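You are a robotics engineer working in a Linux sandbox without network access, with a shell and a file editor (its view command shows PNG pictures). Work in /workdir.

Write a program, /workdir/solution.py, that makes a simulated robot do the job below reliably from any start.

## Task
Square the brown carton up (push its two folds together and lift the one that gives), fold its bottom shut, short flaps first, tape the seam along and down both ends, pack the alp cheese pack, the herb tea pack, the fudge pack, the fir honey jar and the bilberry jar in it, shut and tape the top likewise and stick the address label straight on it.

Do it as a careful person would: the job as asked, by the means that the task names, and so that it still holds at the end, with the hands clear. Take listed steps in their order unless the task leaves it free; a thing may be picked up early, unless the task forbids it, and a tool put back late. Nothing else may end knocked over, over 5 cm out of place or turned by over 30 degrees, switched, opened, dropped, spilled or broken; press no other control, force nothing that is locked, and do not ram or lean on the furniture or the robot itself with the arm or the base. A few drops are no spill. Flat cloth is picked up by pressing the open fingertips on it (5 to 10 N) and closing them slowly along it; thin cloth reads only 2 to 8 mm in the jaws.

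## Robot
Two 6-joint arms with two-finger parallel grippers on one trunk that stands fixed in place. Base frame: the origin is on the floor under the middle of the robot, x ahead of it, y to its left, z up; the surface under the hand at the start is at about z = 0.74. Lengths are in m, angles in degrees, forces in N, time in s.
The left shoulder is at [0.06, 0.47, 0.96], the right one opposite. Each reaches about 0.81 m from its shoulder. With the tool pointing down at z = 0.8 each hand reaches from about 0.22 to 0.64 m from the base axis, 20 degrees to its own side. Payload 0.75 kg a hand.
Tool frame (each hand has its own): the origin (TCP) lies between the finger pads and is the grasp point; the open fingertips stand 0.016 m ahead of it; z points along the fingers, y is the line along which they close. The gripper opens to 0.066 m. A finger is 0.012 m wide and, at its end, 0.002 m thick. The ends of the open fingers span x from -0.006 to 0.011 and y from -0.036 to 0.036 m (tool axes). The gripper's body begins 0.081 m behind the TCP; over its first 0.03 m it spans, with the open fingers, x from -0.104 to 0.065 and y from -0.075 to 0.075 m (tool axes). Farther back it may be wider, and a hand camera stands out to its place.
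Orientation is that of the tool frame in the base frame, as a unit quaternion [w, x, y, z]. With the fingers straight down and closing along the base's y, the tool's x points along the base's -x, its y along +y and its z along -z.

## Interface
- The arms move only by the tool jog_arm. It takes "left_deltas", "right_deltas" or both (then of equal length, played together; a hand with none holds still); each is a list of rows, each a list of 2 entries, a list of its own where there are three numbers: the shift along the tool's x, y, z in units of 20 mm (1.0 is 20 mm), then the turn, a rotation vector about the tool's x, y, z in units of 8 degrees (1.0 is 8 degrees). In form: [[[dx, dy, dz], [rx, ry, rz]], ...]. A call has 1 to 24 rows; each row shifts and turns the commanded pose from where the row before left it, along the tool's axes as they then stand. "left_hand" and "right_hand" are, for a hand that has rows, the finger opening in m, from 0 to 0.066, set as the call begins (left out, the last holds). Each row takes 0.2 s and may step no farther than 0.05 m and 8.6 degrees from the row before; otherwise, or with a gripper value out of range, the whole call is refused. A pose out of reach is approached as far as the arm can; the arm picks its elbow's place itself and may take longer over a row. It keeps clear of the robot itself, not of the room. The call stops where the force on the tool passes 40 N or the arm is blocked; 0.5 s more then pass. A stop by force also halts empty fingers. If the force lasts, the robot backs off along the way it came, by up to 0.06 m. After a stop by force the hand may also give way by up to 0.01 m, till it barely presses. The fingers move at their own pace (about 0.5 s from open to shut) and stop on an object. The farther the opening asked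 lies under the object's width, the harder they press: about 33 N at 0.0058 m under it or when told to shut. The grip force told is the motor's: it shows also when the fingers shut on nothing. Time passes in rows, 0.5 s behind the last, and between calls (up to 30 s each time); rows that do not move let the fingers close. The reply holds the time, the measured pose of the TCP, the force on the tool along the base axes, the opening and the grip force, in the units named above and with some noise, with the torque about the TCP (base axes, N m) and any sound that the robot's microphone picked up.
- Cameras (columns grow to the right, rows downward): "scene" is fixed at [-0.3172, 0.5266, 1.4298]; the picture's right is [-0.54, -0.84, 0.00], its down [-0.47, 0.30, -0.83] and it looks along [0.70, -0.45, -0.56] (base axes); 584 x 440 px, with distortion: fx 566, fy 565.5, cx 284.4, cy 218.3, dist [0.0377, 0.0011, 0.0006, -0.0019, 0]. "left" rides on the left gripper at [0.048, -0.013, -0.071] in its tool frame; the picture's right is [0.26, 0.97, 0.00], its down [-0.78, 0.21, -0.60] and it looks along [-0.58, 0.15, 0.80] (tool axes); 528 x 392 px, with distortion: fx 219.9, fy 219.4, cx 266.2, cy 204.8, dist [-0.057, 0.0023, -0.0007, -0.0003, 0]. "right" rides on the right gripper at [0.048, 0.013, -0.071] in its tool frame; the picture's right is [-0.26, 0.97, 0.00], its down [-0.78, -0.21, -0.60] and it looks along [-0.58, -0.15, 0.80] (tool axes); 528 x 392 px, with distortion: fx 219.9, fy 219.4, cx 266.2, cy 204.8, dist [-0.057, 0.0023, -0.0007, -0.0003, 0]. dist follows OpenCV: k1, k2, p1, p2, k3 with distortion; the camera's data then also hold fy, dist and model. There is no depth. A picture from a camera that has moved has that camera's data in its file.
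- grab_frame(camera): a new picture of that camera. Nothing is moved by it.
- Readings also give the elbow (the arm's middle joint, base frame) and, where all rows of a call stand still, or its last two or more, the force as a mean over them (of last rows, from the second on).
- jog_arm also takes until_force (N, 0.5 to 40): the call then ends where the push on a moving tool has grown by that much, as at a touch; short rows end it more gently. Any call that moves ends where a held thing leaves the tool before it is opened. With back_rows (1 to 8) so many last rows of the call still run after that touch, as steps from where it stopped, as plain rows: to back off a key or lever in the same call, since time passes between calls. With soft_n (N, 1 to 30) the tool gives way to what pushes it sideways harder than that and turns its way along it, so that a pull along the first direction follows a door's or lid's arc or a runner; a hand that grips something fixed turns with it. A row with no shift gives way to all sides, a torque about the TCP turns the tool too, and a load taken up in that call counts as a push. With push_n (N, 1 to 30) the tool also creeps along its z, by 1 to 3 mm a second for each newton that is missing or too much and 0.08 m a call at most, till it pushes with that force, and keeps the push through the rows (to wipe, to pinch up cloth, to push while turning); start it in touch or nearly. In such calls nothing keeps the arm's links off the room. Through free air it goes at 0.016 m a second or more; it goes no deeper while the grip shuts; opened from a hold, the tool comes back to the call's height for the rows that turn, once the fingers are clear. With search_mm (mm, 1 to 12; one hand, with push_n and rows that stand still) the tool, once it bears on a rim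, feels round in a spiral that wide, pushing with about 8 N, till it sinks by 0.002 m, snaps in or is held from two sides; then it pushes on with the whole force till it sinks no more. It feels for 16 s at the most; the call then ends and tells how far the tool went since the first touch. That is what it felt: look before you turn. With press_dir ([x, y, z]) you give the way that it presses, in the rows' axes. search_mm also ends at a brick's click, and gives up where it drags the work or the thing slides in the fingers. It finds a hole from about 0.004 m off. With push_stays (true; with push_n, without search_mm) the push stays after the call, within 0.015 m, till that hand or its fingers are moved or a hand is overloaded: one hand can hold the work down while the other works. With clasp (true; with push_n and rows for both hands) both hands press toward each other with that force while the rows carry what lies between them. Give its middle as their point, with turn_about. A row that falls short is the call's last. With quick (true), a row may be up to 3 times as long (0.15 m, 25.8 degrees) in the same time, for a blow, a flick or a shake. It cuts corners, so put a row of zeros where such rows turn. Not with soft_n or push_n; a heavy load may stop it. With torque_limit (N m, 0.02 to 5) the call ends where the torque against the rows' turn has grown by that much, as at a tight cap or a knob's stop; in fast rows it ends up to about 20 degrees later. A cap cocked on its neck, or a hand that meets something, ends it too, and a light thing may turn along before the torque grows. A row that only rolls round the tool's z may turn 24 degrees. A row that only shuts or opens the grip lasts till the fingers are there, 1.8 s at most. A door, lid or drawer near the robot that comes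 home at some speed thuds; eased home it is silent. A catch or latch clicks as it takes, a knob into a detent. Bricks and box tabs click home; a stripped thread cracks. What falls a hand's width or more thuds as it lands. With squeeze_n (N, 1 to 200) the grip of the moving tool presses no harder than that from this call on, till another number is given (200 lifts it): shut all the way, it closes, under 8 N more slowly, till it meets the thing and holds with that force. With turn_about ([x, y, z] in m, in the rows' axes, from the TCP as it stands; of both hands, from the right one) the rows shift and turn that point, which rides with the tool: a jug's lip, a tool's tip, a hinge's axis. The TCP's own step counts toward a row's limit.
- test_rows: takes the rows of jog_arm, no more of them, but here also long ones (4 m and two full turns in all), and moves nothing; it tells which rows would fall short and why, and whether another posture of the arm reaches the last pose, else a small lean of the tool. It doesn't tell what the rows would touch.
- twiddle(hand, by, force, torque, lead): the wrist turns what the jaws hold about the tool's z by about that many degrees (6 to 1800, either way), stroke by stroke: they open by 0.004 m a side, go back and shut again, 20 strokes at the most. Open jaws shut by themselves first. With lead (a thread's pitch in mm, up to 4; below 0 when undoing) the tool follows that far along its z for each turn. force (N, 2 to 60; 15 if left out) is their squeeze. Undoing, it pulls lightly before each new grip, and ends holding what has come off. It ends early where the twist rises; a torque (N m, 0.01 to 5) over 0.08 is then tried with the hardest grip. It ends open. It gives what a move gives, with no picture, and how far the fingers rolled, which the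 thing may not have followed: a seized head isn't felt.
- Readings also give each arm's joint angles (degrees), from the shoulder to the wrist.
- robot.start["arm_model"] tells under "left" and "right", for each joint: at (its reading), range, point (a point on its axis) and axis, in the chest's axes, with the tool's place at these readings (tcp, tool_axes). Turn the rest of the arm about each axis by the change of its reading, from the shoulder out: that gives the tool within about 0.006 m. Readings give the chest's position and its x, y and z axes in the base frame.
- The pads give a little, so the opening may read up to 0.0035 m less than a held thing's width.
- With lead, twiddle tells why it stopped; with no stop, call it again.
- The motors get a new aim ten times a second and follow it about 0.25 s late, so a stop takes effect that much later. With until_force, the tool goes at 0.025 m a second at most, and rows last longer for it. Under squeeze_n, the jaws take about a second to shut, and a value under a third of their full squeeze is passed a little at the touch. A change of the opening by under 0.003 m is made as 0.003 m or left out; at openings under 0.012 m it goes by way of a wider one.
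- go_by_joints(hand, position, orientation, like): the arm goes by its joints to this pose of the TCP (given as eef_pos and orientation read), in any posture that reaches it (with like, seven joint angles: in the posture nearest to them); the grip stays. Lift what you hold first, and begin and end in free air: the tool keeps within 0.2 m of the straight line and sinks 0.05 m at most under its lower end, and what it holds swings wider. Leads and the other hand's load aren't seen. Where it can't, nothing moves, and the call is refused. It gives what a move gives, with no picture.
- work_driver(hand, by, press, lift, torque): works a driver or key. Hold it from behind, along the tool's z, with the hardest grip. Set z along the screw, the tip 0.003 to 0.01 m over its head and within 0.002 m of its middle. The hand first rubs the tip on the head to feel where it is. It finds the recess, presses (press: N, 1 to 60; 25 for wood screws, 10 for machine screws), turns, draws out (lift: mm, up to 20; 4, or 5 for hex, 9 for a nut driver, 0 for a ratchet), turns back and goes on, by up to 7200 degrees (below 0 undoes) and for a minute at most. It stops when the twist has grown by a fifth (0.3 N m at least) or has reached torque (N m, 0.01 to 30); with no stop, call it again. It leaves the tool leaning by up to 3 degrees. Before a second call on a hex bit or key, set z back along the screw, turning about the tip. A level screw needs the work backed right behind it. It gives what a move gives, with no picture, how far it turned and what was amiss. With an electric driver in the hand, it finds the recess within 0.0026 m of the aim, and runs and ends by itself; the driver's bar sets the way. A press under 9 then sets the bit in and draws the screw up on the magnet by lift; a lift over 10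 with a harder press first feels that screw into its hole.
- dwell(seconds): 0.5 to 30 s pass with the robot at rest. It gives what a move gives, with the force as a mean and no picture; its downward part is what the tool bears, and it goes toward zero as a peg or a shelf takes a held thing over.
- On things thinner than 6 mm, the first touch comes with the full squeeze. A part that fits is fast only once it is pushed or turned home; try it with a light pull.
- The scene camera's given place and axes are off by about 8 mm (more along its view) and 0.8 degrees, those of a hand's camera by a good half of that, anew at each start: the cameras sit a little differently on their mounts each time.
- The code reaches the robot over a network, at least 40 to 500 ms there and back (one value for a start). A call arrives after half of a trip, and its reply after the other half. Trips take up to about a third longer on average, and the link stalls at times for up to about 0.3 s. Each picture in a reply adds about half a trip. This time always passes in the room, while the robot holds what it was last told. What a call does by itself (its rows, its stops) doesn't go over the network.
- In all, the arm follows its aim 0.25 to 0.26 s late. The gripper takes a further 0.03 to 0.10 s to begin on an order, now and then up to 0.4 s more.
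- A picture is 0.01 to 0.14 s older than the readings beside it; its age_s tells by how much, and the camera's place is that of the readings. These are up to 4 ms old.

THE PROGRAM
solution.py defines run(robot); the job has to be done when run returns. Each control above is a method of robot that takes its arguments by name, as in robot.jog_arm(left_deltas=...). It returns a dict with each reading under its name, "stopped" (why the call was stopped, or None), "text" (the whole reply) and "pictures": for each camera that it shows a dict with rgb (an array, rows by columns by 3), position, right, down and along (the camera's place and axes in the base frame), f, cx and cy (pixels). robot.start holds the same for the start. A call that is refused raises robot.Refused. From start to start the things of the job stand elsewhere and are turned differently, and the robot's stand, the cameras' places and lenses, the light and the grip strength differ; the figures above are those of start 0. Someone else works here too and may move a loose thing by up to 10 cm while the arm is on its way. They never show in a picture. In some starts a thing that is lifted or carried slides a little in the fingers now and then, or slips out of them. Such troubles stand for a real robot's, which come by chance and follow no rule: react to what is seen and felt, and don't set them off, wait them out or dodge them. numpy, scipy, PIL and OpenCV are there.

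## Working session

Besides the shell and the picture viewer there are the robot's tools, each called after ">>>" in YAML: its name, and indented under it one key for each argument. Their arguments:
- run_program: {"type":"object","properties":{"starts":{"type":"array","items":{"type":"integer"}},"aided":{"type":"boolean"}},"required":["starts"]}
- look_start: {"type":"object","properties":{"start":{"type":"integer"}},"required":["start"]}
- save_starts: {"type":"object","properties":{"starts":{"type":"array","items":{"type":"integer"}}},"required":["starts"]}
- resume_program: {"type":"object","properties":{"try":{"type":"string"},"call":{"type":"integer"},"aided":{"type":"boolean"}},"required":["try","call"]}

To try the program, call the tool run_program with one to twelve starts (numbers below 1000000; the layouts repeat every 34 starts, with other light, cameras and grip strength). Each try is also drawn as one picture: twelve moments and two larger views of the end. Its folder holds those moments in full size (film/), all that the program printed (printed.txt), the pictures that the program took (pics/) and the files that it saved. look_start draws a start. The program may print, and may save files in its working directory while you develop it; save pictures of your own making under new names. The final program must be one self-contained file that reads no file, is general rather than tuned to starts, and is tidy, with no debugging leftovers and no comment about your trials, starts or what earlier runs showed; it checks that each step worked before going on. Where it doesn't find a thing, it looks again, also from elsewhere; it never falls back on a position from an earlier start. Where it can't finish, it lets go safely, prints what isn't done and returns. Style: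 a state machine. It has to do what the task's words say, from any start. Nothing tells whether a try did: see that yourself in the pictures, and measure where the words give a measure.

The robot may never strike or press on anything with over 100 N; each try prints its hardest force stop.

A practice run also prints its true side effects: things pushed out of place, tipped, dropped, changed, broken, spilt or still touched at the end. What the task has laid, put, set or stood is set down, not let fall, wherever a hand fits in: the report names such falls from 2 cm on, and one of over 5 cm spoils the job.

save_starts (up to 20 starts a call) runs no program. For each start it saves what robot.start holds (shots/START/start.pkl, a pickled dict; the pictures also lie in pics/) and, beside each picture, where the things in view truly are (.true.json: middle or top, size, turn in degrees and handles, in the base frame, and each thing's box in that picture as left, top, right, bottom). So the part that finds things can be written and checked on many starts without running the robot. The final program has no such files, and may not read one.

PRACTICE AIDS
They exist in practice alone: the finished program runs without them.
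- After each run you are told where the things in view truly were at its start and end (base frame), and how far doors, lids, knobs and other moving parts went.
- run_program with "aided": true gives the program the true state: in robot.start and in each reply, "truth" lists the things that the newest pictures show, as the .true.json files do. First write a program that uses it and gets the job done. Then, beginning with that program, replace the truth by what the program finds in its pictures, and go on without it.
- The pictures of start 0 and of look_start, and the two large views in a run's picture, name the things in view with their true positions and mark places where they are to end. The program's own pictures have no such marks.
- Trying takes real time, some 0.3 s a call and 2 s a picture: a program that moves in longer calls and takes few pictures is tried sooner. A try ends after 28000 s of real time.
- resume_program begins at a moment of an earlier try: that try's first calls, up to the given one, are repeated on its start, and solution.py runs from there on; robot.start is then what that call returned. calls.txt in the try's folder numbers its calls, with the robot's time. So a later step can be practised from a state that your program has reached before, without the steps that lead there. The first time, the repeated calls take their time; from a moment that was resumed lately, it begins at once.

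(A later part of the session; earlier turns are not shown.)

```bash
cd /workdir; cat src/p3_things.py src/p4_cell.py
```

```text
# ---------------------------------------------------------------- the things

HALF_LENGTH, HALF_WIDTH, FLAP, BOARD = 0.12175, 0.08675, 0.086, 0.0035
HINGES = vec(0.052, 0.056, 0.052, 0.056)        # from the middle of the walls: end, side, end, side
END, SIDE, TOP = HALF_LENGTH + BOARD / 2, HALF_WIDTH + BOARD / 2, HINGES[1] + BOARD     # the outside, once it is shut


def panels(starts, ends, upper, lower):
    """The outer faces of four walls, anticlockwise round z, then of their upper and their lower flaps."""
    along = ends - starts
    outward = np.cross(unit(along), Z)
    faces = [(starts + BOARD / 2 * outward - HINGES[:, None] * Z, along, 2 * HINGES[:, None] * Z)]
    for up, angles in (Z, upper[:, None]), (-Z, lower[:, None]):
        normal = cos(angles) * outward + sin(angles) * up
        faces.append((starts + 0.003 * unit(along) + HINGES[:, None] * up + BOARD / 2 * normal,
                      along - 0.006 * unit(along), FLAP * (cos(angles) * up - sin(angles) * outward)))
    return np.concatenate([np.stack(face, 1) for face in faces])


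@dataclass
class Carton:
    """The opened carton. Its frame lies in the middle of the walls, with x along the seam and z out of one end.

    The flaps at that end, folded in by the angles in upper, are those at +x, +y, -x and -y.
    """
    frame: np.ndarray
    shear: float = 90.0
    upper: np.ndarray = field(default_factory=lambda: np.zeros(4))
    lower: np.ndarray = field(default_factory=lambda: np.zeros(4))

    @property
    def corners(self):
        return vec((1,), (1,), (-1,), (-1,)) * HALF_LENGTH * X + vec((-1,), (1,), (1,), (-1,)) * HALF_WIDTH * heading(self.shear)

    @property
    def shape(self):
        return placed(self.frame, panels(self.corners, np.roll(self.corners, -1, 0), self.upper, self.lower))

    @property
    def blocks(self):
        half = vec(HALF_LENGTH + HALF_WIDTH * abs(cos(self.shear)), HALF_WIDTH, HINGES[1]) + BOARD / 2
        return [Block(self.frame, half)] + self.panel_blocks[4:]

    @property
    def panel_blocks(self):
        return [Block(pose(corner + (a + b) / 2, axes_from(np.cross(a, b), b)),
                      vec(np.linalg.norm(a), np.linalg.norm(b), BOARD) / 2) for corner, a, b in self.shape]

    def outward(self, flap):
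        return self.frame[:3, :3] @ heading(90 * flap)

    def normal(self, flap, angle):
        """Straight out of the outer face of one of the upper flaps, when that is folded by an angle."""
        return cos(angle) * self.outward(flap) + sin(angle) * self.frame[:3, 2]

    def on_flap(self, flap, angle, radius, along=0.0, off=0.0):
        """A point over a flap's middle plane: radius from its crease, along the crease (x or y) and off the plane."""
        hinge = heading(90 * flap) * (HALF_LENGTH, HALF_WIDTH, 0) + HINGES[flap] * Z + along * (X if flap % 2 else Y)
        return carry(self.frame, hinge) + radius * self.normal(flap, angle + 90) + off * self.normal(flap, angle)

    def sought(self, views):
        """The carton shifted and turned to where its outline best shows in some views."""
        patch = vec(*itertools.product(*[np.arange(-2, 3) * 0.016] * 2, [0]))
        best, most = self, -np.inf
        for x, y, turn in itertools.product((-0.08, 0, 0.08), (-0.08, 0, 0.08), range(-40, 41, 8)):
            frame = pose(self.frame[:3, 3] + (x, y, 0), spin(Z, turn) @ self.frame[:3, :3])
            scores = outline_score(views, "card", replace(self, frame=frame).shape, patch)
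            if scores.max() > most:
                best, most = replace(self, frame=shifted(frame, patch[scores.argmax()])), scores.max()
        return best

    def flap_angle(self, views, flap, angles):
        """The least of some angles at which the pictures show a sharp edge along the rim of an upper flap."""
        scores = []
        for angle in angles:
            shape = replace(self, upper=np.where(np.arange(4) == flap, angle, self.upper)).shape
            marks = faces, places, _ = rim_marks(shape, 0.006)
            marks = [part[(faces == 4 + flap) & (places[:, 2] > 0.3)] for part in marks]
            steps = np.concatenate([brightness_steps(view, shape, marks) for view in views])
            scores.append(np.minimum(steps / 0.2, 1).sum() / (len(steps) + 15))
        return angles[np.argmax(np.array(scores) >= 0.9 * max(scores))]

    def found(self, views, hiders, shift, turn, shear, flaps):
        """The carton as it shows in some views, given how far each of its measures may be off, and the fit."""
        def model(values):
            rise = self.frame[2, 1] * HALF_WIDTH * (sin(self.shear + values[3]) - sin(self.shear))
            frame = pose(self.frame[:3, 3] + (*values[:2], rise), spin(Z, values[2]) @ self.frame[:3, :3])
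            return Carton(frame, self.shear + values[3], self.upper + values[4:], self.lower)

        spread = np.maximum(np.r_[shift, shift, turn, shear, np.zeros(4) + flaps], 1e-4)
        result = fit(views, lambda values: model(values).shape, "card", np.zeros(8), spread,
                     max(2 * shift, 0.02), 0.008, hiders, creases=True)
        return model(result.values), result


# The carton's axes when it lies with its bottom toward the robot.
LYING = np.column_stack([-Y, Z, -X])
FOLD = 0.205                # from the middle of the flat carton to either fold
FLAT = placed(pose(axes=LYING), panels(
    vec((0.035, 0.0022, 0), (0.205, 0.0123, 0), (-0.035, 0.0118, 0), (-0.205, 0.0018, 0)),
    vec((0.205, 0.0082, 0), (-0.035, 0.0123, 0), (-0.205, 0.0058, 0), (0.035, 0.0018, 0)), np.zeros(4), np.zeros(4)))


def lying(place, shear):
    return on_table(*place) @ pose((BOARD / 2 + HALF_WIDTH * sin(shear)) * Z, LYING)


def flat_of(carton):
    """Where the lying carton would be if it were folded flat."""
    middle = carry(carton.frame, (FOLD - 0.12 - HALF_WIDTH * cos(carton.shear)) * X)
    return vec(*middle[:2], azimuth(-carton.frame[:3, 2]))


def calibrate(views, cameras, guess):
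    """Finds the flat carton, and with it the errors of the arms' readings and of the cameras' places."""
    def share(camera, values):
        first = 3 + 12 * cameras.index(camera)
        return values[first:first + 6], values[first + 6:first + 12]

    spread = [0.03, 0.03, 5]
    for camera in cameras:
        spread += [3] * 6 + [0.003] * 3 + [0.4] * 3 if camera.arm else [1e-3] * 6 + [0.006] * 3 + [0.6] * 3
    result = fit(views, lambda values: placed(on_table(*values[:3]), FLAT), "card",
                 np.r_[guess, np.zeros(12 * len(cameras))], spread, reach=0.06,
                 place=lambda view, values: view.frame(*share(view.camera, values)))
    for camera in cameras:
        offsets, camera.correction = share(camera, result.values)
        if camera.arm:
            camera.arm.offsets = offsets
    return result



@dataclass(eq=False)
class Thing:
    """Something that stands on the table: how it looks, how big it is and where it was last seen."""
    name: str
    colour: str
    face: np.ndarray        # the level part of it that has this colour
    shape: np.ndarray
    low: np.ndarray         # two corners of a cuboid round it
    high: np.ndarray
    yaws: range
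    outline: str = "anything"
    parts: tuple = ()       # smaller cuboids that fit it better
    squeeze: float = 15.0   # how hard it may be gripped
    place: np.ndarray = None

    @property
    def frame(self):
        return on_table(*self.place)

    @property
    def block(self):
        return Block.spanning(self.low, self.high, self.frame)

    @property
    def blocks(self):
        return [Block.spanning(low, high, self.frame) for low, high in self.parts] or [self.block]

    def moved(self, move):
        """Its place after a shift, and a turn about its middle."""
        middle = (self.low + self.high) / 2
        return self.place + move + (spin(Z, self.place[2]) - spin(Z, self.place[2] + move[2])) @ middle

    def find(self, views, region, hiders=()):
        """Looks for the thing over some cells of the grid and keeps its place. Tells whether it was found."""
        best = 0.35
        for _ in range(3):
            *guess, score = spot(views, self.colour, self.outline, self.face, self.yaws, 0.015, region)
            if score < 0.15 or best > 0.55:
                break
            result = fit(views, lambda values: placed(on_table(*values), self.shape), self.outline, guess,
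                         (0.015, 0.015, 15 if len(self.yaws) > 1 else 1e-3), 0.012, 0.005, hiders)
            if result.support > best:
                best, self.place, self.last = result.support, result.values, (score, result.support)
            region = region & ~near(vec(*guess), 0.04)
        return best > 0.35


def pack(name, colour, length, width, height):
    low, high = vec(-length / 2, -width / 2, 0), vec(length / 2, width / 2, height)
    return Thing(name, colour, plate(low, high), cuboid(low, high), low, high, range(-90, 90, 10), squeeze=5.5)


def jar(name, colour):
    return Thing(name, colour, disc(0, 0, 0.049, 0.025), cylinder(0.0255, 0.004, 0.049),
                 vec(-0.026, -0.026, 0), vec(0.026, 0.026, 0.049), range(1))


def goods():
    return [pack("alp cheese pack", "yellow", 0.085, 0.052, 0.042), pack("herb tea pack", "green", 0.09, 0.05, 0.045),
            pack("fudge pack", "red", 0.08, 0.048, 0.032), jar("fir honey jar", "yellow"), jar("bilberry jar", "white")]


# The tape gun's frame has its origin on the side plate at the nose, z along the roller and x from the handle to the nose.
ROLL, ROLLER, ROLLER_RADIUS = vec(-0.112, 0.061, 0), vec(-0.006, 0.001, 0.029), 0.012
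GUN = np.concatenate([
    cuboid((-0.294, 0.0235, 0.012), (-0.165, 0.0445, 0.046)),
    placed(pose(ROLL), cylinder(0.0545, 0.004, 0.054)), placed(pose(ROLL), disc(0, 0, 0.004, 0.0545)),
    placed(pose(ROLLER), cylinder(ROLLER_RADIUS, -0.026, 0.027)), disc(*ROLLER[:2], 0.002, ROLLER_RADIUS),
    [((-0.06, 0.075, 0.005), (0.043, -0.08, 0), (0, 0, 0.048)),                 # the tape on its way to the roller
     ((-0.186, 0.075, 0.002), (0.106, 0, 0), (0, -0.058, 0)),                   # the side plate
     ((-0.003, 0.01, 0.002), (-0.077, 0.065, 0), (-0.1, 0, 0)),
     ((-0.186, 0.017, 0.002), (0.18, -0.02, 0), (0, 0.013, 0))]])
GUN_PARTS = (((-0.296, 0.022, 0), (-0.165, 0.047, 0.047)), ((-0.167, 0.01, 0), (-0.057, 0.095, 0.058)),
             ((-0.146, 0.005, 0), (-0.078, 0.116, 0.058)), ((-0.08, -0.015, 0), (0.015, 0.045, 0.058)))


def tape_gun():
    face = np.concatenate([plate((-0.294, 0.023), (-0.165, 0.045, 0.05)), disc(*ROLL[:2], 0.05, 0.048)])
    return Thing("tape gun", "red", face, GUN, vec(-0.296, -0.015, 0), vec(0.015, 0.117, 0.058), range(-60, 61, 4),
                 parts=GUN_PARTS)


# The label's frame has x along the label, from its free end toward the feeder's back.
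FEEDER = 0.075
LABEL = plate((-0.057, -0.038), (0.057, 0.038, 0))


def address_label():
    face = placed(pose(FEEDER * Z), LABEL)
    return Thing("address label", "white", face, face, vec(-0.035, -0.062, 0), vec(0.087, 0.062, FEEDER),
                 range(-60, 61, 6), "white")


def near(point, radius):
    """The cells of the grid round a point."""
    return np.linalg.norm(GRID[..., :2] - point[:2], axis=-1) < radius


def table_edge(views):
    """How far ahead the table begins."""
    table = plan_view(views, "table", TABLE)[:, np.abs(GRID[0, :, 1]) < 0.55] > 0.5
    return np.percentile(GRID[np.argmax(table[:, table.any(0)], 0), 0, 0], 25)


def leaflet_block(views, beyond):
    """The room that the leaflet takes up at the back of the table, found from the white along its foot."""
    white = (plan_view(views, "white", TABLE + 0.005) > 0.5) & (GRID[..., 0] > beyond) & (np.abs(GRID[..., 1]) < 0.45)
    cells = GRID[cv2.morphologyEx(white.astype(np.uint8), cv2.MORPH_OPEN, np.ones((1, 17))) > 0]
    foot = cells[:, 0].min() if len(cells) else GRID[-1, 0, 0]
    return Block.spanning((0, -0.36, -0.1), (0.2, 0.36, 0.31), pose((foot - 0.01, 0, TABLE), spin(Y, 22)))


# ---------------------------------------------------------------- the workplace

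# Joint angles from which either hand's camera looks over its half of the table.
SURVEY = vec((90, 14, 128, -104, 63, -80), (81, -3, 118, -69, 50, -117), (73, 2, 128, -50, 52, 11),
             (70, 0, 114, -16, 56, 21), (15, 0, 106, 6, 97, 0), (11, 2, 107, -22, 80, -89),
             (25, 38, 62, 15, 105, -79), (38, 29, 54, 31, 87, 115), (14, 25, 84, 57, 78, 101),
             (8, 25, 107, 83, 65, 94), (0, 19, 83, 33, 86, 72))
UNSEEN = [Block.spanning((-1, -1, 0), (1, 1, 0.85)), Block.spanning((0.57, -0.35, 0), (1, 0.35, 0.95)),
          Block.spanning((0.63, -0.35, 0), (1, 0.35, 1.07))]
RESTING = vec(15, -15, 110, 0, 85, 15)


class Cell:
    """The robot and what it knows about the things on its table."""

    def __init__(self, robot):
        self.robot = robot
        self.body = Body(robot)
        self.left, self.right = self.arms = self.body.arms
        self.cameras = {name: Camera(name, arm) for name, arm in
                        (("left", self.left), ("right", self.right), ("scene", None))}
        self.goods, self.gun, self.label = goods(), tape_gun(), address_label()
        self.loose = []             # the things that stand on the table
        self.fixed = UNSEEN
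        self.edge = self.flat = self.carton = None
        self.held = None            # the tape gun's frame in that of the right hand, while that holds it

    def blocks(self, *but, carton=True):
        """What the arms have to keep clear of."""
        things = [block for thing in self.loose if thing not in but for block in thing.blocks]
        if carton and self.carton:
            things += self.carton.blocks
        elif carton and self.flat is not None:
            things.append(Block.spanning((-0.142, -0.205, 0), (0.142, 0.205, 0.013), on_table(*self.flat)))
        return self.fixed + things

    def hiders(self, *but):
        shapes = [placed(thing.frame, cuboid(thing.low, thing.high) if thing is self.label else thing.shape)
                  for thing in self.loose if thing not in but]
        if self.held is not None and self.gun not in but:
            shapes.append(placed(self.right.where @ self.held, GUN))
        return np.concatenate(shapes) if shapes else ()

    def travel(self, goals, gaps=None):
        self.body.travel(goals, self.blocks(), gaps)

    def snap(self, *names):
        gaps = [self.body.opening(arm) for arm in self.arms]
        return [View(self.cameras[name], self.robot.grab_frame(camera=name)["pictures"][name], self.arms, gaps)
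                for name in names]

    def rate(self, arm, ways, blocks, gap=None, touching=True, other=None):
        """For ways (lists of tool poses): a cost that grows as reach or room run short, and their joint angles."""
        ways = np.asarray(ways)
        q, margins = arm.joints(ways.reshape(-1, 4, 4))
        q, margins = q.reshape(len(ways), -1, 6), margins.reshape(len(ways), -1).min(1)
        swing = np.abs(np.diff(q, axis=1, prepend=q[:, :1])).max((1, 2))
        fine = (margins > 0) & (swing < 60)
        room = np.full(len(ways), -1.0)
        if fine.any():
            room[fine] = arm.clearance(q[fine].reshape(-1, 6), blocks, other, gap, touching).reshape(fine.sum(), -1).min(1)
        costs = np.maximum(1 - margins / 12, 0) ** 2 + 2 * np.maximum(1 - room / 0.016, 0) ** 2
        return np.where(fine & (room > -0.004), costs, np.inf), q

    def ranked(self, arm, way, options, blocks, dislike=lambda *option: 0, **conditions):
        """The options for which the arm can follow way(*option), the easiest first: cost, option, joint angles."""
        options = list(options)
        costs, q = self.rate(arm, [way(*option) for option in options], blocks, **conditions)
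        costs += [dislike(*option) for option in options] + 0.3 * np.linalg.norm((q[:, 0] - arm.aim) * JOINT_LEVER, axis=1)
        if not np.isfinite(costs.min()):
            raise Trouble(f"the {arm.name} arm has no way to get there")
        return [(costs[k], options[k], q[k]) for k in np.argsort(costs) if np.isfinite(costs[k])]

    def choose(self, *arguments, **conditions):
        return self.ranked(*arguments, **conditions)[0][1]

    def choose_pair(self, lefts, rights, gaps, dislike=lambda left, right: 0):
        """Of the ranked options of both arms, the easiest two with which they keep clear of each other."""
        pairs = sorted(((a[0] + b[0] + dislike(a[1], b[1]), a, b) for a in lefts[:150] for b in rights[:300]),
                       key=lambda pair: pair[0])
        best, least = None, np.inf
        for cost, left, right in pairs[:4000]:
            if cost > least:
                break
            apart = self.left.apart(left[2], self.right.balls(right[2], gaps[1]), gaps[0]).min()
            cost += 3 * max(1 - apart / 0.03, 0) ** 2
            if apart > 0.005 and cost < least:
                best, least = {self.left: left[1], self.right: right[1]}, cost
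        if not best:
            raise Trouble("the hands would be in each other's way")
        say(best.values(), round(least, 2))
        return best

    def vantage(self, arm, point, distance, azimuths, elevations=(40, 50, 60), other=None):
        """A tool pose from which the hand's camera sees a point, clear of its own fingers."""
        eye, sight = vec(0.048, 0.013 * arm.mirror, -0.071), axes_from(vec(-0.25, -0.065 * arm.mirror, 0.97), Y)

        def way(toward, elevation, roll, farther):
            ray = -cos(elevation) * heading(toward) - sin(elevation) * Z
            axes = axes_from(ray, heading(toward + 90)) @ spin(Z, roll) @ sight.T
            return [pose(point - distance * farther * ray - axes @ eye, axes)]

        options = itertools.product(azimuths, elevations, range(0, 360, 45), (1, 1.2))
        return way(*self.choose(arm, way, options, self.blocks(), lambda *option: option[3] / 2,
                                gap=OPEN, touching=False, other=other))[0]

    def look(self, point, distance, azimuths, **options):
        """Pictures of a point from the scene camera and from the hands given, each from one of its azimuths."""
        goals, other = {}, None
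        for arm in self.arms:
            if arm not in azimuths:
                other = arm.balls(arm.aim)
        for arm, choices in azimuths.items():
            goals[arm] = self.vantage(arm, point, distance, choices, other=other, **options)
            other = arm.balls(arm.joints(goals[arm])[0], OPEN)
        self.travel(goals, {arm: OPEN for arm in goals})
        return self.snap(*(arm.name for arm in goals), "scene")

    def look_round(self, point, distance=0.33):
        sides = {self.left: range(60, 141, 20), self.right: range(-140, -59, 20)}
        return self.look(point, distance, {arm: sides[arm] for arm in self.arms if not len(arm.load)})

    def survey(self):
        """Looks over the whole table, learns the errors of arms and cameras, and finds everything."""
        views = []
        for k, q in enumerate(SURVEY):
            self.travel({arm: q for arm in self.arms}, {arm: OPEN for arm in self.arms})
            views += self.snap("left", "right", *["scene"] * (k == 5))
        for camera in self.cameras.values():
            balance(camera, views)
        *guess, score = spot(views, "card", "card", FLAT, range(-50, 51, 5), 0.03)
        result = calibrate(views, list(self.cameras.values()), guess)
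        if score < 0.3 or result.support < 0.4:
            raise Trouble("the flat carton was not found")
        for arm in self.arms:
            arm.aim = arm.read + arm.offsets
        self.flat, self.edge = result.values[:3], table_edge(views)
        leaflet = leaflet_block(views, self.flat[0] + 0.1)
        self.loose = []
        for thing in self.goods + [self.gun, self.label]:
            free = (GRID[..., 0] > self.edge) & (leaflet.distance(GRID + TABLE * Z) > 0.01)
            for block in self.blocks()[len(self.fixed):]:
                free &= block.distance(GRID + (TABLE + 0.005) * Z) > 0.012
            side = np.sign(GRID[..., 1] - self.flat[1]) == (-1 if thing is self.gun or thing is self.label else 1)
            if not (thing.find(views, free & side) or thing.find(views, free)):
                raise Trouble(f"the {thing.name} was not found")
            self.loose.append(thing)
        self.fixed = [leaflet]

    def find_lying(self):
        """Finds the carton as it lies on one of its walls, flat or opened by any angle."""
        centre = self.carton.frame[:3, 3] if self.carton else on_table(*self.flat)[:3, 3]
        views, best = self.look_round(centre, 0.36), 0.42
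        for shear in ([self.carton.shear] if self.carton else []) + [0, 20, 45, 70]:
            if shear:
                guess = Carton(lying((*centre[:2], self.flat[2]), shear), shear).sought(views)
                carton, result = guess.found(views, self.hiders(), 0.015, 6, 8, 1)
                carton, result = carton.found(views, self.hiders(), 0.008, 3, 4, 1)
                flat = flat_of(carton)
            else:
                *guess, _ = spot(views, "card", "card", FLAT, self.flat[2] + np.arange(-40, 41, 5), 0.03, near(centre, 0.25))
                result = fit(views, lambda values: placed(on_table(*values), FLAT), "card", guess, (0.02, 0.02, 5), 0.025,
                             hiders=self.hiders())
                carton, flat = None, result.values
                say('flat', flat, round(result.support, 2))
            if result.support > best:
                best, self.carton, self.flat = result.support, carton, flat
            if best > 0.6:
                break
        if best == 0.42:
            raise Trouble("the carton was not found")

    def find_carton(self, views, shift=0.015, turn=6, shear=3, flaps=3):
        """Brings what is known of the opened carton up to date, given how far it may be off."""
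        fits = [self.carton.found(views, self.hiders(), shift, turn, shear, flaps)]
        for wide in True, False:
            carton, result = max(fits, key=lambda pair: pair[1].support)
            if result.support < 0.65:
                fits.append((self.carton.sought(views) if wide else carton).found(views, self.hiders(), 0.015, 6, shear, flaps))
        carton, result = max(fits, key=lambda pair: pair[1].support)
        if result.support < 0.42:
            raise Trouble("the carton does not show where it should be")
        self.carton = carton

    def likeliest(self, guesses):
        """Of some named guesses at how the carton stands, the one that a fresh look bears out best."""
        views = self.look_round(vec(*self.carton.frame[:2, 3], TABLE + 0.1), 0.4)
        fits = [(name, *guess.sought(views).found(views, self.hiders(), 0.015, 6, 8, 5)) for name, guess in guesses]
        name, carton, result = max(fits, key=lambda entry: entry[2].support)
        if result.support < 0.45:
            raise Trouble("the carton does not stand or lie in a way that can be worked with")
        return name, carton

    def inspect(self, shift=0.012, flaps=6, search=()):
        """Looks at the standing carton from both sides. The short flaps are sought among the angles in search."""
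        views = self.look_round(self.carton.frame[:3, 3] + 0.04 * Z)
        self.find_carton(views, shift, 400 * shift, 4, flaps)
        if len(search):
            self.carton.upper[::2] = [self.carton.flap_angle(views, flap, search) for flap in (0, 2)]
            say('short flaps', self.carton.upper)
        return views

    def confirm(self, name, shape, colour, *but):
        """Checks, from where the hands are, that a thing still is where it was seen."""
        result = fit(self.snap("left", "right", "scene"), lambda values: placed(pose((*values, 0)), shape), colour,
                     (0, 0), (0.003, 0.003), 0.012, hiders=self.hiders(*but))
        say('confirm', name, result.values, round(result.support, 2), result.marks)
        if result.marks > 20 and result.support < 0.3:
            raise Trouble(f"the {name} has been moved")

    def find_thing(self, thing, distance=0.22, arm=None):
        """Takes a close look at a thing, and a wider one if it has been moved."""
        arm = arm or (self.left if thing.place[1] > 0 else self.right)
        for radius, farther in (0.02, 1), (0.14, 1.5), (0.3, 1.7):
            centre = thing.block.frame[:3, 3]
            toward = azimuth(arm.shoulder - centre)
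            views = self.look(centre, distance * farther, {arm: toward + vec(-40, 0, 40)}, elevations=(65, 80))
            if farther > 1:
                views += self.look(centre, distance * farther, {arm: toward + vec(-100, 100)})
            region = near(thing.place, radius) & (GRID[..., 0] > self.edge)
            for other in self.loose:
                if other is not thing and other.colour == thing.colour:
                    region &= other.block.distance(GRID + (TABLE + 0.01) * Z) > 0
            if thing.find(views[:1] if farther == 1 else views, region, self.hiders(thing)):
                return self.find_thing(thing, distance, arm) if farther > 1 else None
        raise Trouble(f"the {thing.name} was not found")

    def confirm_carton(self):
        self.confirm("carton", self.carton.shape if self.carton else placed(on_table(*self.flat), FLAT), "card")

    def confirm_thing(self, thing):
        self.confirm(thing.name, placed(thing.frame, thing.shape), thing.outline, thing)

    def approach(self, goals, gaps, backs, check=None, step=0.015):
        """Travels to points short of the goals by the given shifts, makes a last check, then goes straight in."""
        self.travel({arm: shifted(goal, backs[arm]) for arm, goal in goals.items()}, gaps)
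        if check:
            check()
        self.body.trim(*goals, tolerance=0.003)
        self.body.move(goals, step=step)
```

```bash
cd /workdir; cat src/p5_setup.py
```

```text
# ---------------------------------------------------------------- setting the carton up

PLATE = 0.18                # how far the robot's base plate reaches over the table
STANDING, SITTING = HINGES[1] + FLAP, 0.058     # the height of the carton's middle, on open flaps and on shut ones
BOTTOM_PLACE, TOP_PLACE = vec(0.355, -0.05, 153), vec(0.35, 0.01, 155)
ROLLS = (0, 180)
LEG = 0.054                 # how far the tape runs down either end
WALL = END + ROLLER_RADIUS  # where the roller runs along an end
GUN_WEIGHT = 5
GUN_DROOP = 48              # the gun turns in the jaws by its own weight, till its handle meets the palm
GUN_BALLS = vec((0, 0, 0.014, 0.016), (0, 0, 0.044, 0.016), (-0.03, 0.015, 0.029, 0.033), (-0.065, 0.03, 0.029, 0.033),
                *[(*(ROLL + 0.025 * heading(a))[:2], 0.029, 0.037) for a in (0, 90, 180, 270)],
                (-0.17, 0.035, 0.015, 0.02), (-0.17, 0.06, 0.015, 0.02))


def left_fold(flat, shear):
    """Where the left fold is pushed to as the walls rise, which keeps the right one within reach."""
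    return FOLD - np.interp(shear, (54, 64, 84), (0, 0.25, 1)) * np.clip(flat[1, 3] + 0.095, 0, 0.095)


def left_at_fold(flat, shear, fold, along, lean, swing, roll):
    """The shut hand's fingertips push the left fold, and the wall just above it once that is steep."""
    axes = leaning(np.interp(shear, (30, 70), (lean, 42)), 90 + swing) @ spin(Z, roll)
    up = np.interp(shear, (42, 54, 74), (0, 0.007, 0.012))
    return flat @ at_tip(vec(along, fold + 0.002 + 0.4 * up - up * cos(shear), up), axes)


def right_at_fold(flat, shear, fold, along, swing, late_swing, roll):
    """The open hand's outer finger bears on the right fold, in the notch that opens between its two walls."""
    axes = leaning(np.interp(shear, (20, 75), (15, 38)), np.interp(shear, (30, 90), (swing, late_swing)) - 90)
    edge = vec(along, fold - 0.24 - 0.17 * cos(shear), 0.004 + 0.17 * sin(shear))
    return flat @ at_tip(edge + OPEN / 2 * axes[:, 1] * np.sign(axes[2, 1]), axes @ spin(Z, roll))


def fold_ways(flat):
    """For either hand: its way while the carton is squared as a function of its options, those, and its opening."""
    stages = [(shear, left_fold(flat, shear)) for shear in (2, 30, 54, 64, 84, 110, 137)]
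    return [(lambda *option: [left_at_fold(flat, *stage, *option) for stage in [(2, FOLD + 0.008)] + stages[:-2]],
             list(itertools.product((0, -0.025, 0.025), (35, 26, 18), (0, -20, 20), ROLLS)), 0),
            (lambda *option: [right_at_fold(flat, *stage, *option) for stage in [(0, FOLD - 0.008)] + stages],
             list(itertools.product((0, -0.018, 0.018), (0, -15, 15, -28), (0, -20), ROLLS)), OPEN)]


def outline(low, high, frame):
    """Points round the foot of a cuboid."""
    sides = np.linspace(vec(*low[:2]), vec(*high[:2]), 15)
    points = [(x, y) for x in sides[:, 0] for y in sides[[0, -1], 1]] + [(x, y) for x in sides[[0, -1], 0] for y in sides[:, 1]]
    return carry(frame, np.c_[points, np.full(len(points), 0.005)])


def flat_outline(place):
    return outline((-STANDING, -FOLD), (STANDING, FOLD), on_table(*place))


def room(points, blocks):
    return min(block.distance(points).min() for block in blocks)


def effort(move):
    """The trouble of moving a thing over the table."""
    return 0.5 * move.any() + 8 * np.linalg.norm(move * (1, 1, 0.003))


def intrusion(gun):
    """How far the tape gun reaches into the room in which the carton is worked on and turned."""
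    return max(0.16 - room(vec((0.37, -0.01, TABLE + 0.005)), gun.blocks), 0)


def gun_grip(place, roll=180):
    return on_table(*place) @ pose((-0.196, 0.0345, 0.025), spin(Z, roll) @ DOWN)


def gun_in_hand(droop=GUN_DROOP, shift=(0, 0, 0)):
    grip = np.linalg.inv(on_table(0, 0, 0)) @ gun_grip((0, 0, 0))
    return pose(vec(0.002, 0, 0.006) + shift, spin(Y, -droop)) @ np.linalg.inv(grip)


def roller_at(along, up, tilt):
    """The gun's frame in the carton's, with its roller over the seam, up above the top, and its handle tilted ahead."""
    return pose((along, 0, TOP + up), spin(Y, tilt) @ np.column_stack([-Z, -X, Y])) @ pose(-ROLLER)


def footprint(frame):
    return outline((-END, -SIDE), (END, SIDE), on_table(*frame[:2, 3], azimuth(frame[:3, 0])))


class SetUp(Cell):
    """The steps that turn the flat carton into a box that stands with its bottom up."""

    gun_home = None         # where the tape gun is to be put back
    gun_slipped = False     # whether it has fallen from the hand since it was last seen
    upright = False         # whether the carton has been turned over onto its taped bottom

    def squaring_cost(self, arm, place, blocks):
        way, options, gap = fold_ways(on_table(*place))[self.arms.index(arm)]
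        return self.rate(arm, [way(*option) for option in options], blocks, gap=gap)[0].min()

    def squaring_place(self):
        """The nearest place for the flat carton at which it can be squared, once the tape gun is out of the way."""
        raised = vec(*itertools.product((-STANDING, STANDING), (-0.19, 0.23), (0.09,)))
        blocks, but_gun = self.blocks(carton=False), self.blocks(self.gun, carton=False)
        moves = vec(*itertools.product(np.arange(-6, 15, 2) / 100, np.arange(-4, 5) / 100, range(-32, 33, 8)))
        best, least, wanted = self.flat, np.inf, min(room(flat_outline(self.flat), blocks) - 0.002, 0.004)
        for move in sorted(moves, key=effort):
            place = self.flat + move
            corners = carry(on_table(*place), raised)
            if effort(move) > least:
                break
            if (corners[:, 0].min() > PLATE + 0.012 and place[0] > self.edge + 0.06 and abs(place[2]) < 32
                    and room(corners, self.fixed) > 0.005
                    and all(room(flat_outline(self.flat + share * move), but_gun) > wanted for share in (1, 0.5))):
                cost = (effort(move) + 30 * max(wanted - room(flat_outline(place), blocks), 0)
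                        + sum(self.squaring_cost(arm, place, but_gun) for arm in self.arms))
                if cost < least:
                    best, least = place, cost
        return best

    def gun_place(self, hindrance=lambda gun: 0):
        """The nearest place for the tape gun at which it can be taken for taping and is not much in the way."""
        others = self.blocks(self.gun)
        moves = vec(*itertools.product(np.arange(-8, 9, 2) / 100, np.arange(-8, 9) / 100, range(-40, 41, 8)))
        best, least = self.gun.place, np.inf
        for move in sorted(moves, key=effort):
            if effort(move) > least:
                break
            gun = replace(self.gun, place=self.gun.moved(move))
            foot = placed(gun.frame, GUN)[:, 0] * (1, 1, 0) + (TABLE + 0.005) * Z
            if not self.in_reach(gun.place) or move.any() and (
                    room(np.vstack([foot, carry(gun.frame, [0.015 * X])]), others) < 0.012
                    or foot[:, 0].min() < max(PLATE + 0.01, self.edge - 0.03)):
                continue
            cost = effort(move) + 25 * intrusion(gun) + hindrance(gun)
            if cost < least:
                best, least = gun.place, cost
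        return best

    def in_reach(self, gun_place):
        """Whether the wrist turns far enough to take the tape gun there as it is held for taping."""
        q, margin = self.right.joints(gun_grip(gun_place))
        return margin > 3 and q[5] < 0

    def home_near(self, place):
        """Where to put the tape gun back: as near to a place as the wrist and the carton allow."""
        gun = replace(self.gun, place=place)
        aside = min(intrusion(gun), 0.022)
        homes = [gun.moved(vec(0, -aside, turn)) for turn in sorted(range(-24, 25, 2), key=abs)]
        return next(filter(self.in_reach, homes), place)

    def find_gun(self):
        """Looks at the tape gun. Where somebody else has moved it, its home moves along."""
        last = self.gun.block.frame[:2, 3]
        self.find_thing(self.gun, 0.26, self.right)
        moved = self.gun.block.frame[:2, 3] - last
        if np.linalg.norm(moved) > 0.035 and not self.gun_slipped:
            self.gun_home = self.home_near(self.gun_home + (*moved, 0))
        self.gun_slipped = False

    def shift_gun(self, place):
        if (place != self.gun.place).any():
            self.take_gun(0)
            self.body.move({self.right: gun_grip(place, 0)}, step=0.008, turn=2.5)
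            self.gun.place = place
            self.leave_gun()
            self.find_gun()

    def take_gun(self, roll):
        gun = self.gun
        self.approach({self.right: gun_grip(gun.place, roll)}, {self.right: 0.055}, {self.right: 0.09 * Z},
                      lambda: self.confirm_thing(gun))
        self.body.grip(self.right, 0, squeeze_n=200)
        if not self.holds_gun():
            raise Trouble("the tape gun's handle is not in the hand")

    def holds_gun(self):
        return 0.013 < self.body.opening(self.right) < 0.027

    def leave_gun(self):
        self.body.grip(self.right, 0.055)
        self.body.move({self.right: shifted(self.right.target, 0.09 * Z)})

    def drag_flat(self, place):
        """Presses the open fingertips on the flat carton and draws it to a place."""
        starts, ends = {}, {}
        for arm in self.arms:
            def way(along, across, roll):
                hand = at_tip(vec(along, -across * arm.mirror, 0.017), spin(Z, roll) @ DOWN)
                return [on_table(*at) @ hand for at in (self.flat, place + 0.12 * (place - self.flat))]

            options = itertools.product((0.02, -0.03, -0.09), (0.11, 0.15), (0, -60 * arm.mirror))
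            starts[arm], ends[arm] = way(*self.choose(arm, way, options, self.blocks(carton=False),
                                                      lambda along, *_: 3 * abs(along), gap=0.04))
        self.approach(starts, {arm: 0.04 for arm in self.arms}, {arm: 0.05 * Z for arm in self.arms}, self.confirm_carton)
        gone = self.body.feel({arm: -Z for arm in self.arms}, 0.02)
        self.body.stay(*self.arms, push={arm: -10 * Z for arm in self.arms})
        self.body.move({arm: shifted(ends[arm], gone[arm]) for arm in self.arms}, step=0.006, turn=1.5)
        self.body.move({arm: shifted(arm.where, 0.05 * Z) for arm in self.arms}, push={arm: 0 * Z for arm in self.arms})
        self.flat = place

    def make_room(self):
        """Shifts the tape gun and the flat carton where they would be in the way of squaring."""
        if self.gun_home is None:
            self.gun_home = self.home_near(self.gun.place)
        self.find_gun()
        place, others = self.squaring_place(), self.blocks(self.gun, carton=False)

        def hindrance(gun):
            if room(flat_outline(place), gun.blocks) < 0.01 and (gun.place != self.gun.place).any():
                return np.inf
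            return self.squaring_cost(self.right, place, gun.blocks + others) - free

        free = self.squaring_cost(self.right, place, others)
        self.shift_gun(self.gun_place(hindrance))
        for _ in range(2):
            if np.any(np.abs(place - self.flat) > (0.009, 0.009, 4)):
                self.drag_flat(place)
                self.find_lying()

    def square(self):
        """Pushes the folds together and lifts the right one till the walls stand, then sets their creases."""
        body, left, right = self.body, self.left, self.right
        self.find_lying()
        opened = self.carton.shear if self.carton else 2
        if opened > 72:
            return
        flat, blocks, options = on_table(*self.flat), self.blocks(carton=False), {}
        for arm, (way, choices, gap) in zip(self.arms, fold_ways(flat)):
            liked = np.r_[options.get(left, choices[0])[0], choices[0][1:3]]
            options[arm] = self.choose(arm, way, choices, blocks,
                                       lambda *option: np.abs(option[:3] - liked) @ (12, 0.01, 0.005), gap=gap)
        inward = {arm: arm.mirror * flat[:3, 1] for arm in self.arms}
        errors = {arm: 0 * Z for arm in self.arms}
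        say(options.values())

        def hands(shear, out=0.0, up=(0, 0)):
            fold = FOLD + left_fold(flat, shear) - left_fold(flat, opened)
            return {arm: shifted(way(flat, shear, fold, *options[arm]), errors[arm] - out * inward[arm] + lift * Z)
                    for arm, way, lift in zip(self.arms, (left_at_fold, right_at_fold), up)}

        def squeeze(force, shear=0):
            return {left: (force + 2 * (shear > 54)) * inward[left] - 2 * Z,
                    right: force * (cos(0.41 * shear) * inward[right] - sin(0.41 * shear) * Z)}

        def touch(higher):
            body.move(hands(opened, 0.008, (0, higher)), step=0.004, rest=2, push=squeeze(0))
            body.trim(right)
            body.move(hands(opened, 0, (0, higher)), rows=4, rest=2, push=squeeze(7 if opened < 15 else 3, opened))
            ahead = {arm: (arm.where - arm.target)[:3, 3] @ inward[arm] for arm in self.arms}
            say('ahead', *ahead.values(), right.tip)
            if sum(ahead.values()) > 0.01:
                return False
            for arm in self.arms:
                errors[arm] += np.clip(ahead[arm], -0.008, 0.008) * inward[arm]
            return True

        def gives(higher):
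            if not touch(higher):
                return False
            body.move(hands(opened, 0, (0, higher + 0.01)), step=0.004, push=squeeze(9))
            body.stay(left, right, rows=2, rest=2, push=squeeze(14))
            for shear, force in (15, 12), (30, 8):
                body.move(hands(shear), step=0.012, rest=2, push=squeeze(force, shear))
            lag = sum((arm.target - arm.where)[:3, 3] @ inward[arm] for arm in self.arms)
            say('lag', round(lag, 4), wall())
            if lag < -0.014:
                raise Trouble("a finger slipped off its fold")
            if lag > 0.007:
                body.move(hands(opened), step=0.012, push=squeeze(5))
                body.move(hands(opened, 0.008), rows=3, push=squeeze(0))
            return lag <= 0.007

        starts = hands(opened, 0.008, (0.003, -0.007 if opened == 2 else 0))
        self.approach(starts, {left: 0, right: OPEN}, {arm: -0.07 * starts[arm][:3, 2] for arm in self.arms},
                      self.confirm_carton, 0.012)
        if opened == 2:
            for arm, gone in body.feel({left: -Z, right: -Z}, 0.016).items():
                errors[arm] += gone + 0.003 * Z
            say('table', *errors.values())
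            if max(errors[left][2], errors[right][2]) > 0.0055:
                raise Trouble("a finger came down on the carton")
        if opened >= 15:
            touch(0)
        elif not any(gives(higher) for higher in (-0.002, -0.005, 0, -0.003)):
            raise Trouble("the folds do not give")
        for shear, force in (42, 6), (54, 4), (64, 4), (74, 3), (84, 3):
            if shear > opened:
                body.move(hands(shear), step=0.012, rest=0, push=squeeze(force, shear))
        body.stay(left, right, rows=3, push={left: 0 * Z, right: inward[right] - 6 * Z})
        body.move({left: shifted(left.target, 0.05 * Z - 0.03 * inward[left])})
        centre = carry(flat, (FOLD - 0.12 + left_fold(flat, 90) - left_fold(flat, opened)) * Y)
        self.carton = Carton(lying((*centre[:2], self.flat[2]), 90))
        self.travel({left: RESTING})
        self.bend_walls(lambda shear: hands(shear)[right], 84, 137, 24)

    def bend_walls(self, hand, start, extreme, hold):
        """Leads the top corner on past square and keeps it there for some rows, while the creases take a set."""
        self.body.move({self.right: [hand(shear) for shear in np.linspace(start, extreme, 5)[1:]]}, step=0.012,
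                       rest=hold, push={self.right: -6 * Z})
        back = [shifted(hand(90 + share * (extreme - 90)), up * Z)
                for share, up in ((0.68, 0.001), (0.35, 0.003), (0.05, 0.012), (-0.15, 0.04))]
        self.body.move({self.right: back}, step=0.015, push={self.right: 0 * Z})

    def true_up(self):
        """Bends the walls again, one way or the other, till they stand square by themselves."""
        right = self.right
        for hold in 40, 80, 0:
            self.find_lying()
            opened, flat = self.carton.shear if self.carton else 0, on_table(*self.flat)
            if opened < 72:
                return "square"
            if abs(opened - 92) < (3.5 if hold else 6):
                return
            if not hold:
                raise Trouble("the walls do not stay square")
            extreme = 137 if opened < 90 else 50

            def hand(shear, *option):
                return right_at_fold(flat, shear, FOLD + 0.008, *option) @ pose(-0.003 * Z)

            option = self.choose(right, lambda *option: [hand(shear, *option) for shear in np.linspace(opened, extreme, 4)],
                                 fold_ways(flat)[1][1], self.blocks(carton=False), lambda along, *_: 20 * abs(along), gap=OPEN)
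            self.travel({self.left: RESTING})
            self.approach({right: shifted(hand(opened, *option), 0.005 * Z)}, {right: OPEN}, {right: 0.04 * Z}, self.confirm_carton)
            self.body.move({right: hand(opened, *option)}, rows=4, push={right: -6 * Z})
            self.bend_walls(lambda shear: hand(shear, *option), opened, extreme, hold)
            self.carton.shear = 90

    def taping_costs(self, frames):
        """How hard it is for the right arm to tape a carton in each of some frames."""
        stages = [(-WALL - 0.04, -0.02, 0), (-WALL, -LEG, -3), (0, 0.012, 15), (WALL, 0, 63), (WALL, -LEG, 63),
                  (WALL + 0.04, -0.01, 40), (WALL + 0.02, 0.05, 25)]
        guns = np.array(frames)[:, None] @ np.array([roller_at(*stage) for stage in stages])
        margins = self.right.joints((guns @ np.linalg.inv(gun_in_hand())).reshape(-1, 4, 4))[1].reshape(len(guns), -1).min(1)
        balls = GUN_BALLS[:, :3] @ np.swapaxes(guns[..., :3, :3], -1, -2) + guns[..., None, :3, 3]
        clear = np.min([(block.distance(balls) - GUN_BALLS[:, 3]).min((1, 2))
                        for block in self.blocks(self.gun, carton=False) + ROBOT_BLOCKS], 0)
        return np.maximum(1 - margins / 10, 0) ** 2 + np.maximum(1 - clear / 0.015, 0) ** 2

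    def work_place(self):
        """The frame in which the carton is to stand: near the middle, clear of everything and easy to tape."""
        wanted, height = (TOP_PLACE, SITTING) if self.upright else (BOTTOM_PLACE, STANDING)
        blocks = self.blocks(self.gun, carton=False) + self.gun.blocks
        if self.upright:
            blocks += replace(self.gun, place=self.gun_home).blocks
        places = vec(*itertools.product(np.arange(33, 44) / 100, np.arange(-10, 9) / 100, range(140, 165, 5)))
        frames = [on_table(*place) @ pose(height * Z) for place in places]
        crowding = [max(1 - room(footprint(frame), blocks) / 0.035, 0) for frame in frames]
        return frames[np.argmin(self.taping_costs(frames) + np.square(crowding) + 60 * np.maximum(self.edge + 0.08 - places[:, 0], 0)
                                + np.linalg.norm((places - wanted) * (6, 4, 0.015), axis=1))]

    def carry_carton(self, frames):
        """Takes the carton by its flap at +y, leads it through some frames and sets it down in the last of them."""
        body, left = self.body, self.left

        def way(slant, along, roll):
            grip = pose((along, HALF_WIDTH, HINGES[1] + 0.072), spin(Y, slant) @ axes_from(-Z, Y) @ spin(Z, roll))
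            return [frames[0] @ grip @ pose(-0.05 * Z)] + [frame @ grip for frame in frames]

        self.travel({self.right: RESTING})
        options = itertools.product(range(-48, 49, 12), (0,), ROLLS)
        poses = way(*self.choose(left, way, options, self.blocks(carton=False), lambda slant, *_: abs(slant) / 100,
                                 gap=0.04, other=self.right.balls(RESTING)))
        self.approach({left: poses[1]}, {left: 0.04}, {left: (poses[0] - poses[1])[:3, 3]}, self.confirm_carton)
        body.grip(left, 0, squeeze_n=200)
        if not 0.0005 < body.opening(left) < 0.006:
            raise Trouble("the flap is not in the hand")
        try:
            body.move({left: poses[2:4]}, step=0.015, turn=4, rest=0, push={left: 1.5 * Z})
            body.move({left: poses[4:-1]}, step=0.015, turn=4, rest=3)
        finally:
            self.carton.frame = frames[np.argmin(np.linalg.norm(np.array(poses[1:])[:, :3, 3] - left.where[:3, 3], axis=1))]
        body.move({left: shifted(poses[-1], 0.003 * Z)}, step=0.006, rest=2, push={left: 0 * Z})
        body.grip(left, 0.03)
        body.move({left: shifted(left.target @ pose(-0.06 * Z), 0.02 * Z)}, step=0.015)

    def stand_up(self):
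        """Takes the lying carton by its uppermost bottom flap and stands it on its other end."""
        start, goal = self.carton.frame, self.work_place()
        yaw, turn = azimuth(-start[:3, 2]), azimuth(-goal[:3, 1]) - azimuth(-start[:3, 2])
        stages = [(0, 0, 0, 0), (15, 0.1, 0, 0.01), (28, 0.2, 0.07, 0.02), (40, 0.3, 0.15, 0.03), (53, 0.42, 0.3, 0.04),
                  (65, 0.55, 0.45, 0.05), (85, 0.8, 0.8, 0.045), (90, 1, 1, 0.035), (90, 1, 1, 0)]
        self.carry_carton([pose((*(start[:2, 3] + moved * (goal - start)[:2, 3]),
                                 TABLE + lift + STANDING * sin(pitch) + (HALF_WIDTH + BOARD / 2) * cos(pitch)),
                                spin(Z, yaw + turned * turn) @ spin(Y, pitch) @ LYING)
                           for pitch, moved, turned, lift in stages])
        self.carton = Carton(goal, self.carton.shear)
        self.inspect(0.025)

    def find_fallen(self):
        """After a mishap, finds out how the carton has come to rest, and names the state to go on with."""
        centre, seam = self.carton.frame[:2, 3], azimuth(self.carton.frame[:3, 0])
        guesses = [("true_up", Carton(lying((*centre, self.flat[2] + turn), 90))) for turn in (0, 60)]
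        guesses += [("fold_short_flaps", Carton(on_table(*centre, yaw) @ pose(STANDING * Z))) for yaw in (seam, 140)]
        state, self.carton = self.likeliest(guesses)
        if state == "true_up":
            self.flat = flat_of(self.carton)
        return state
```

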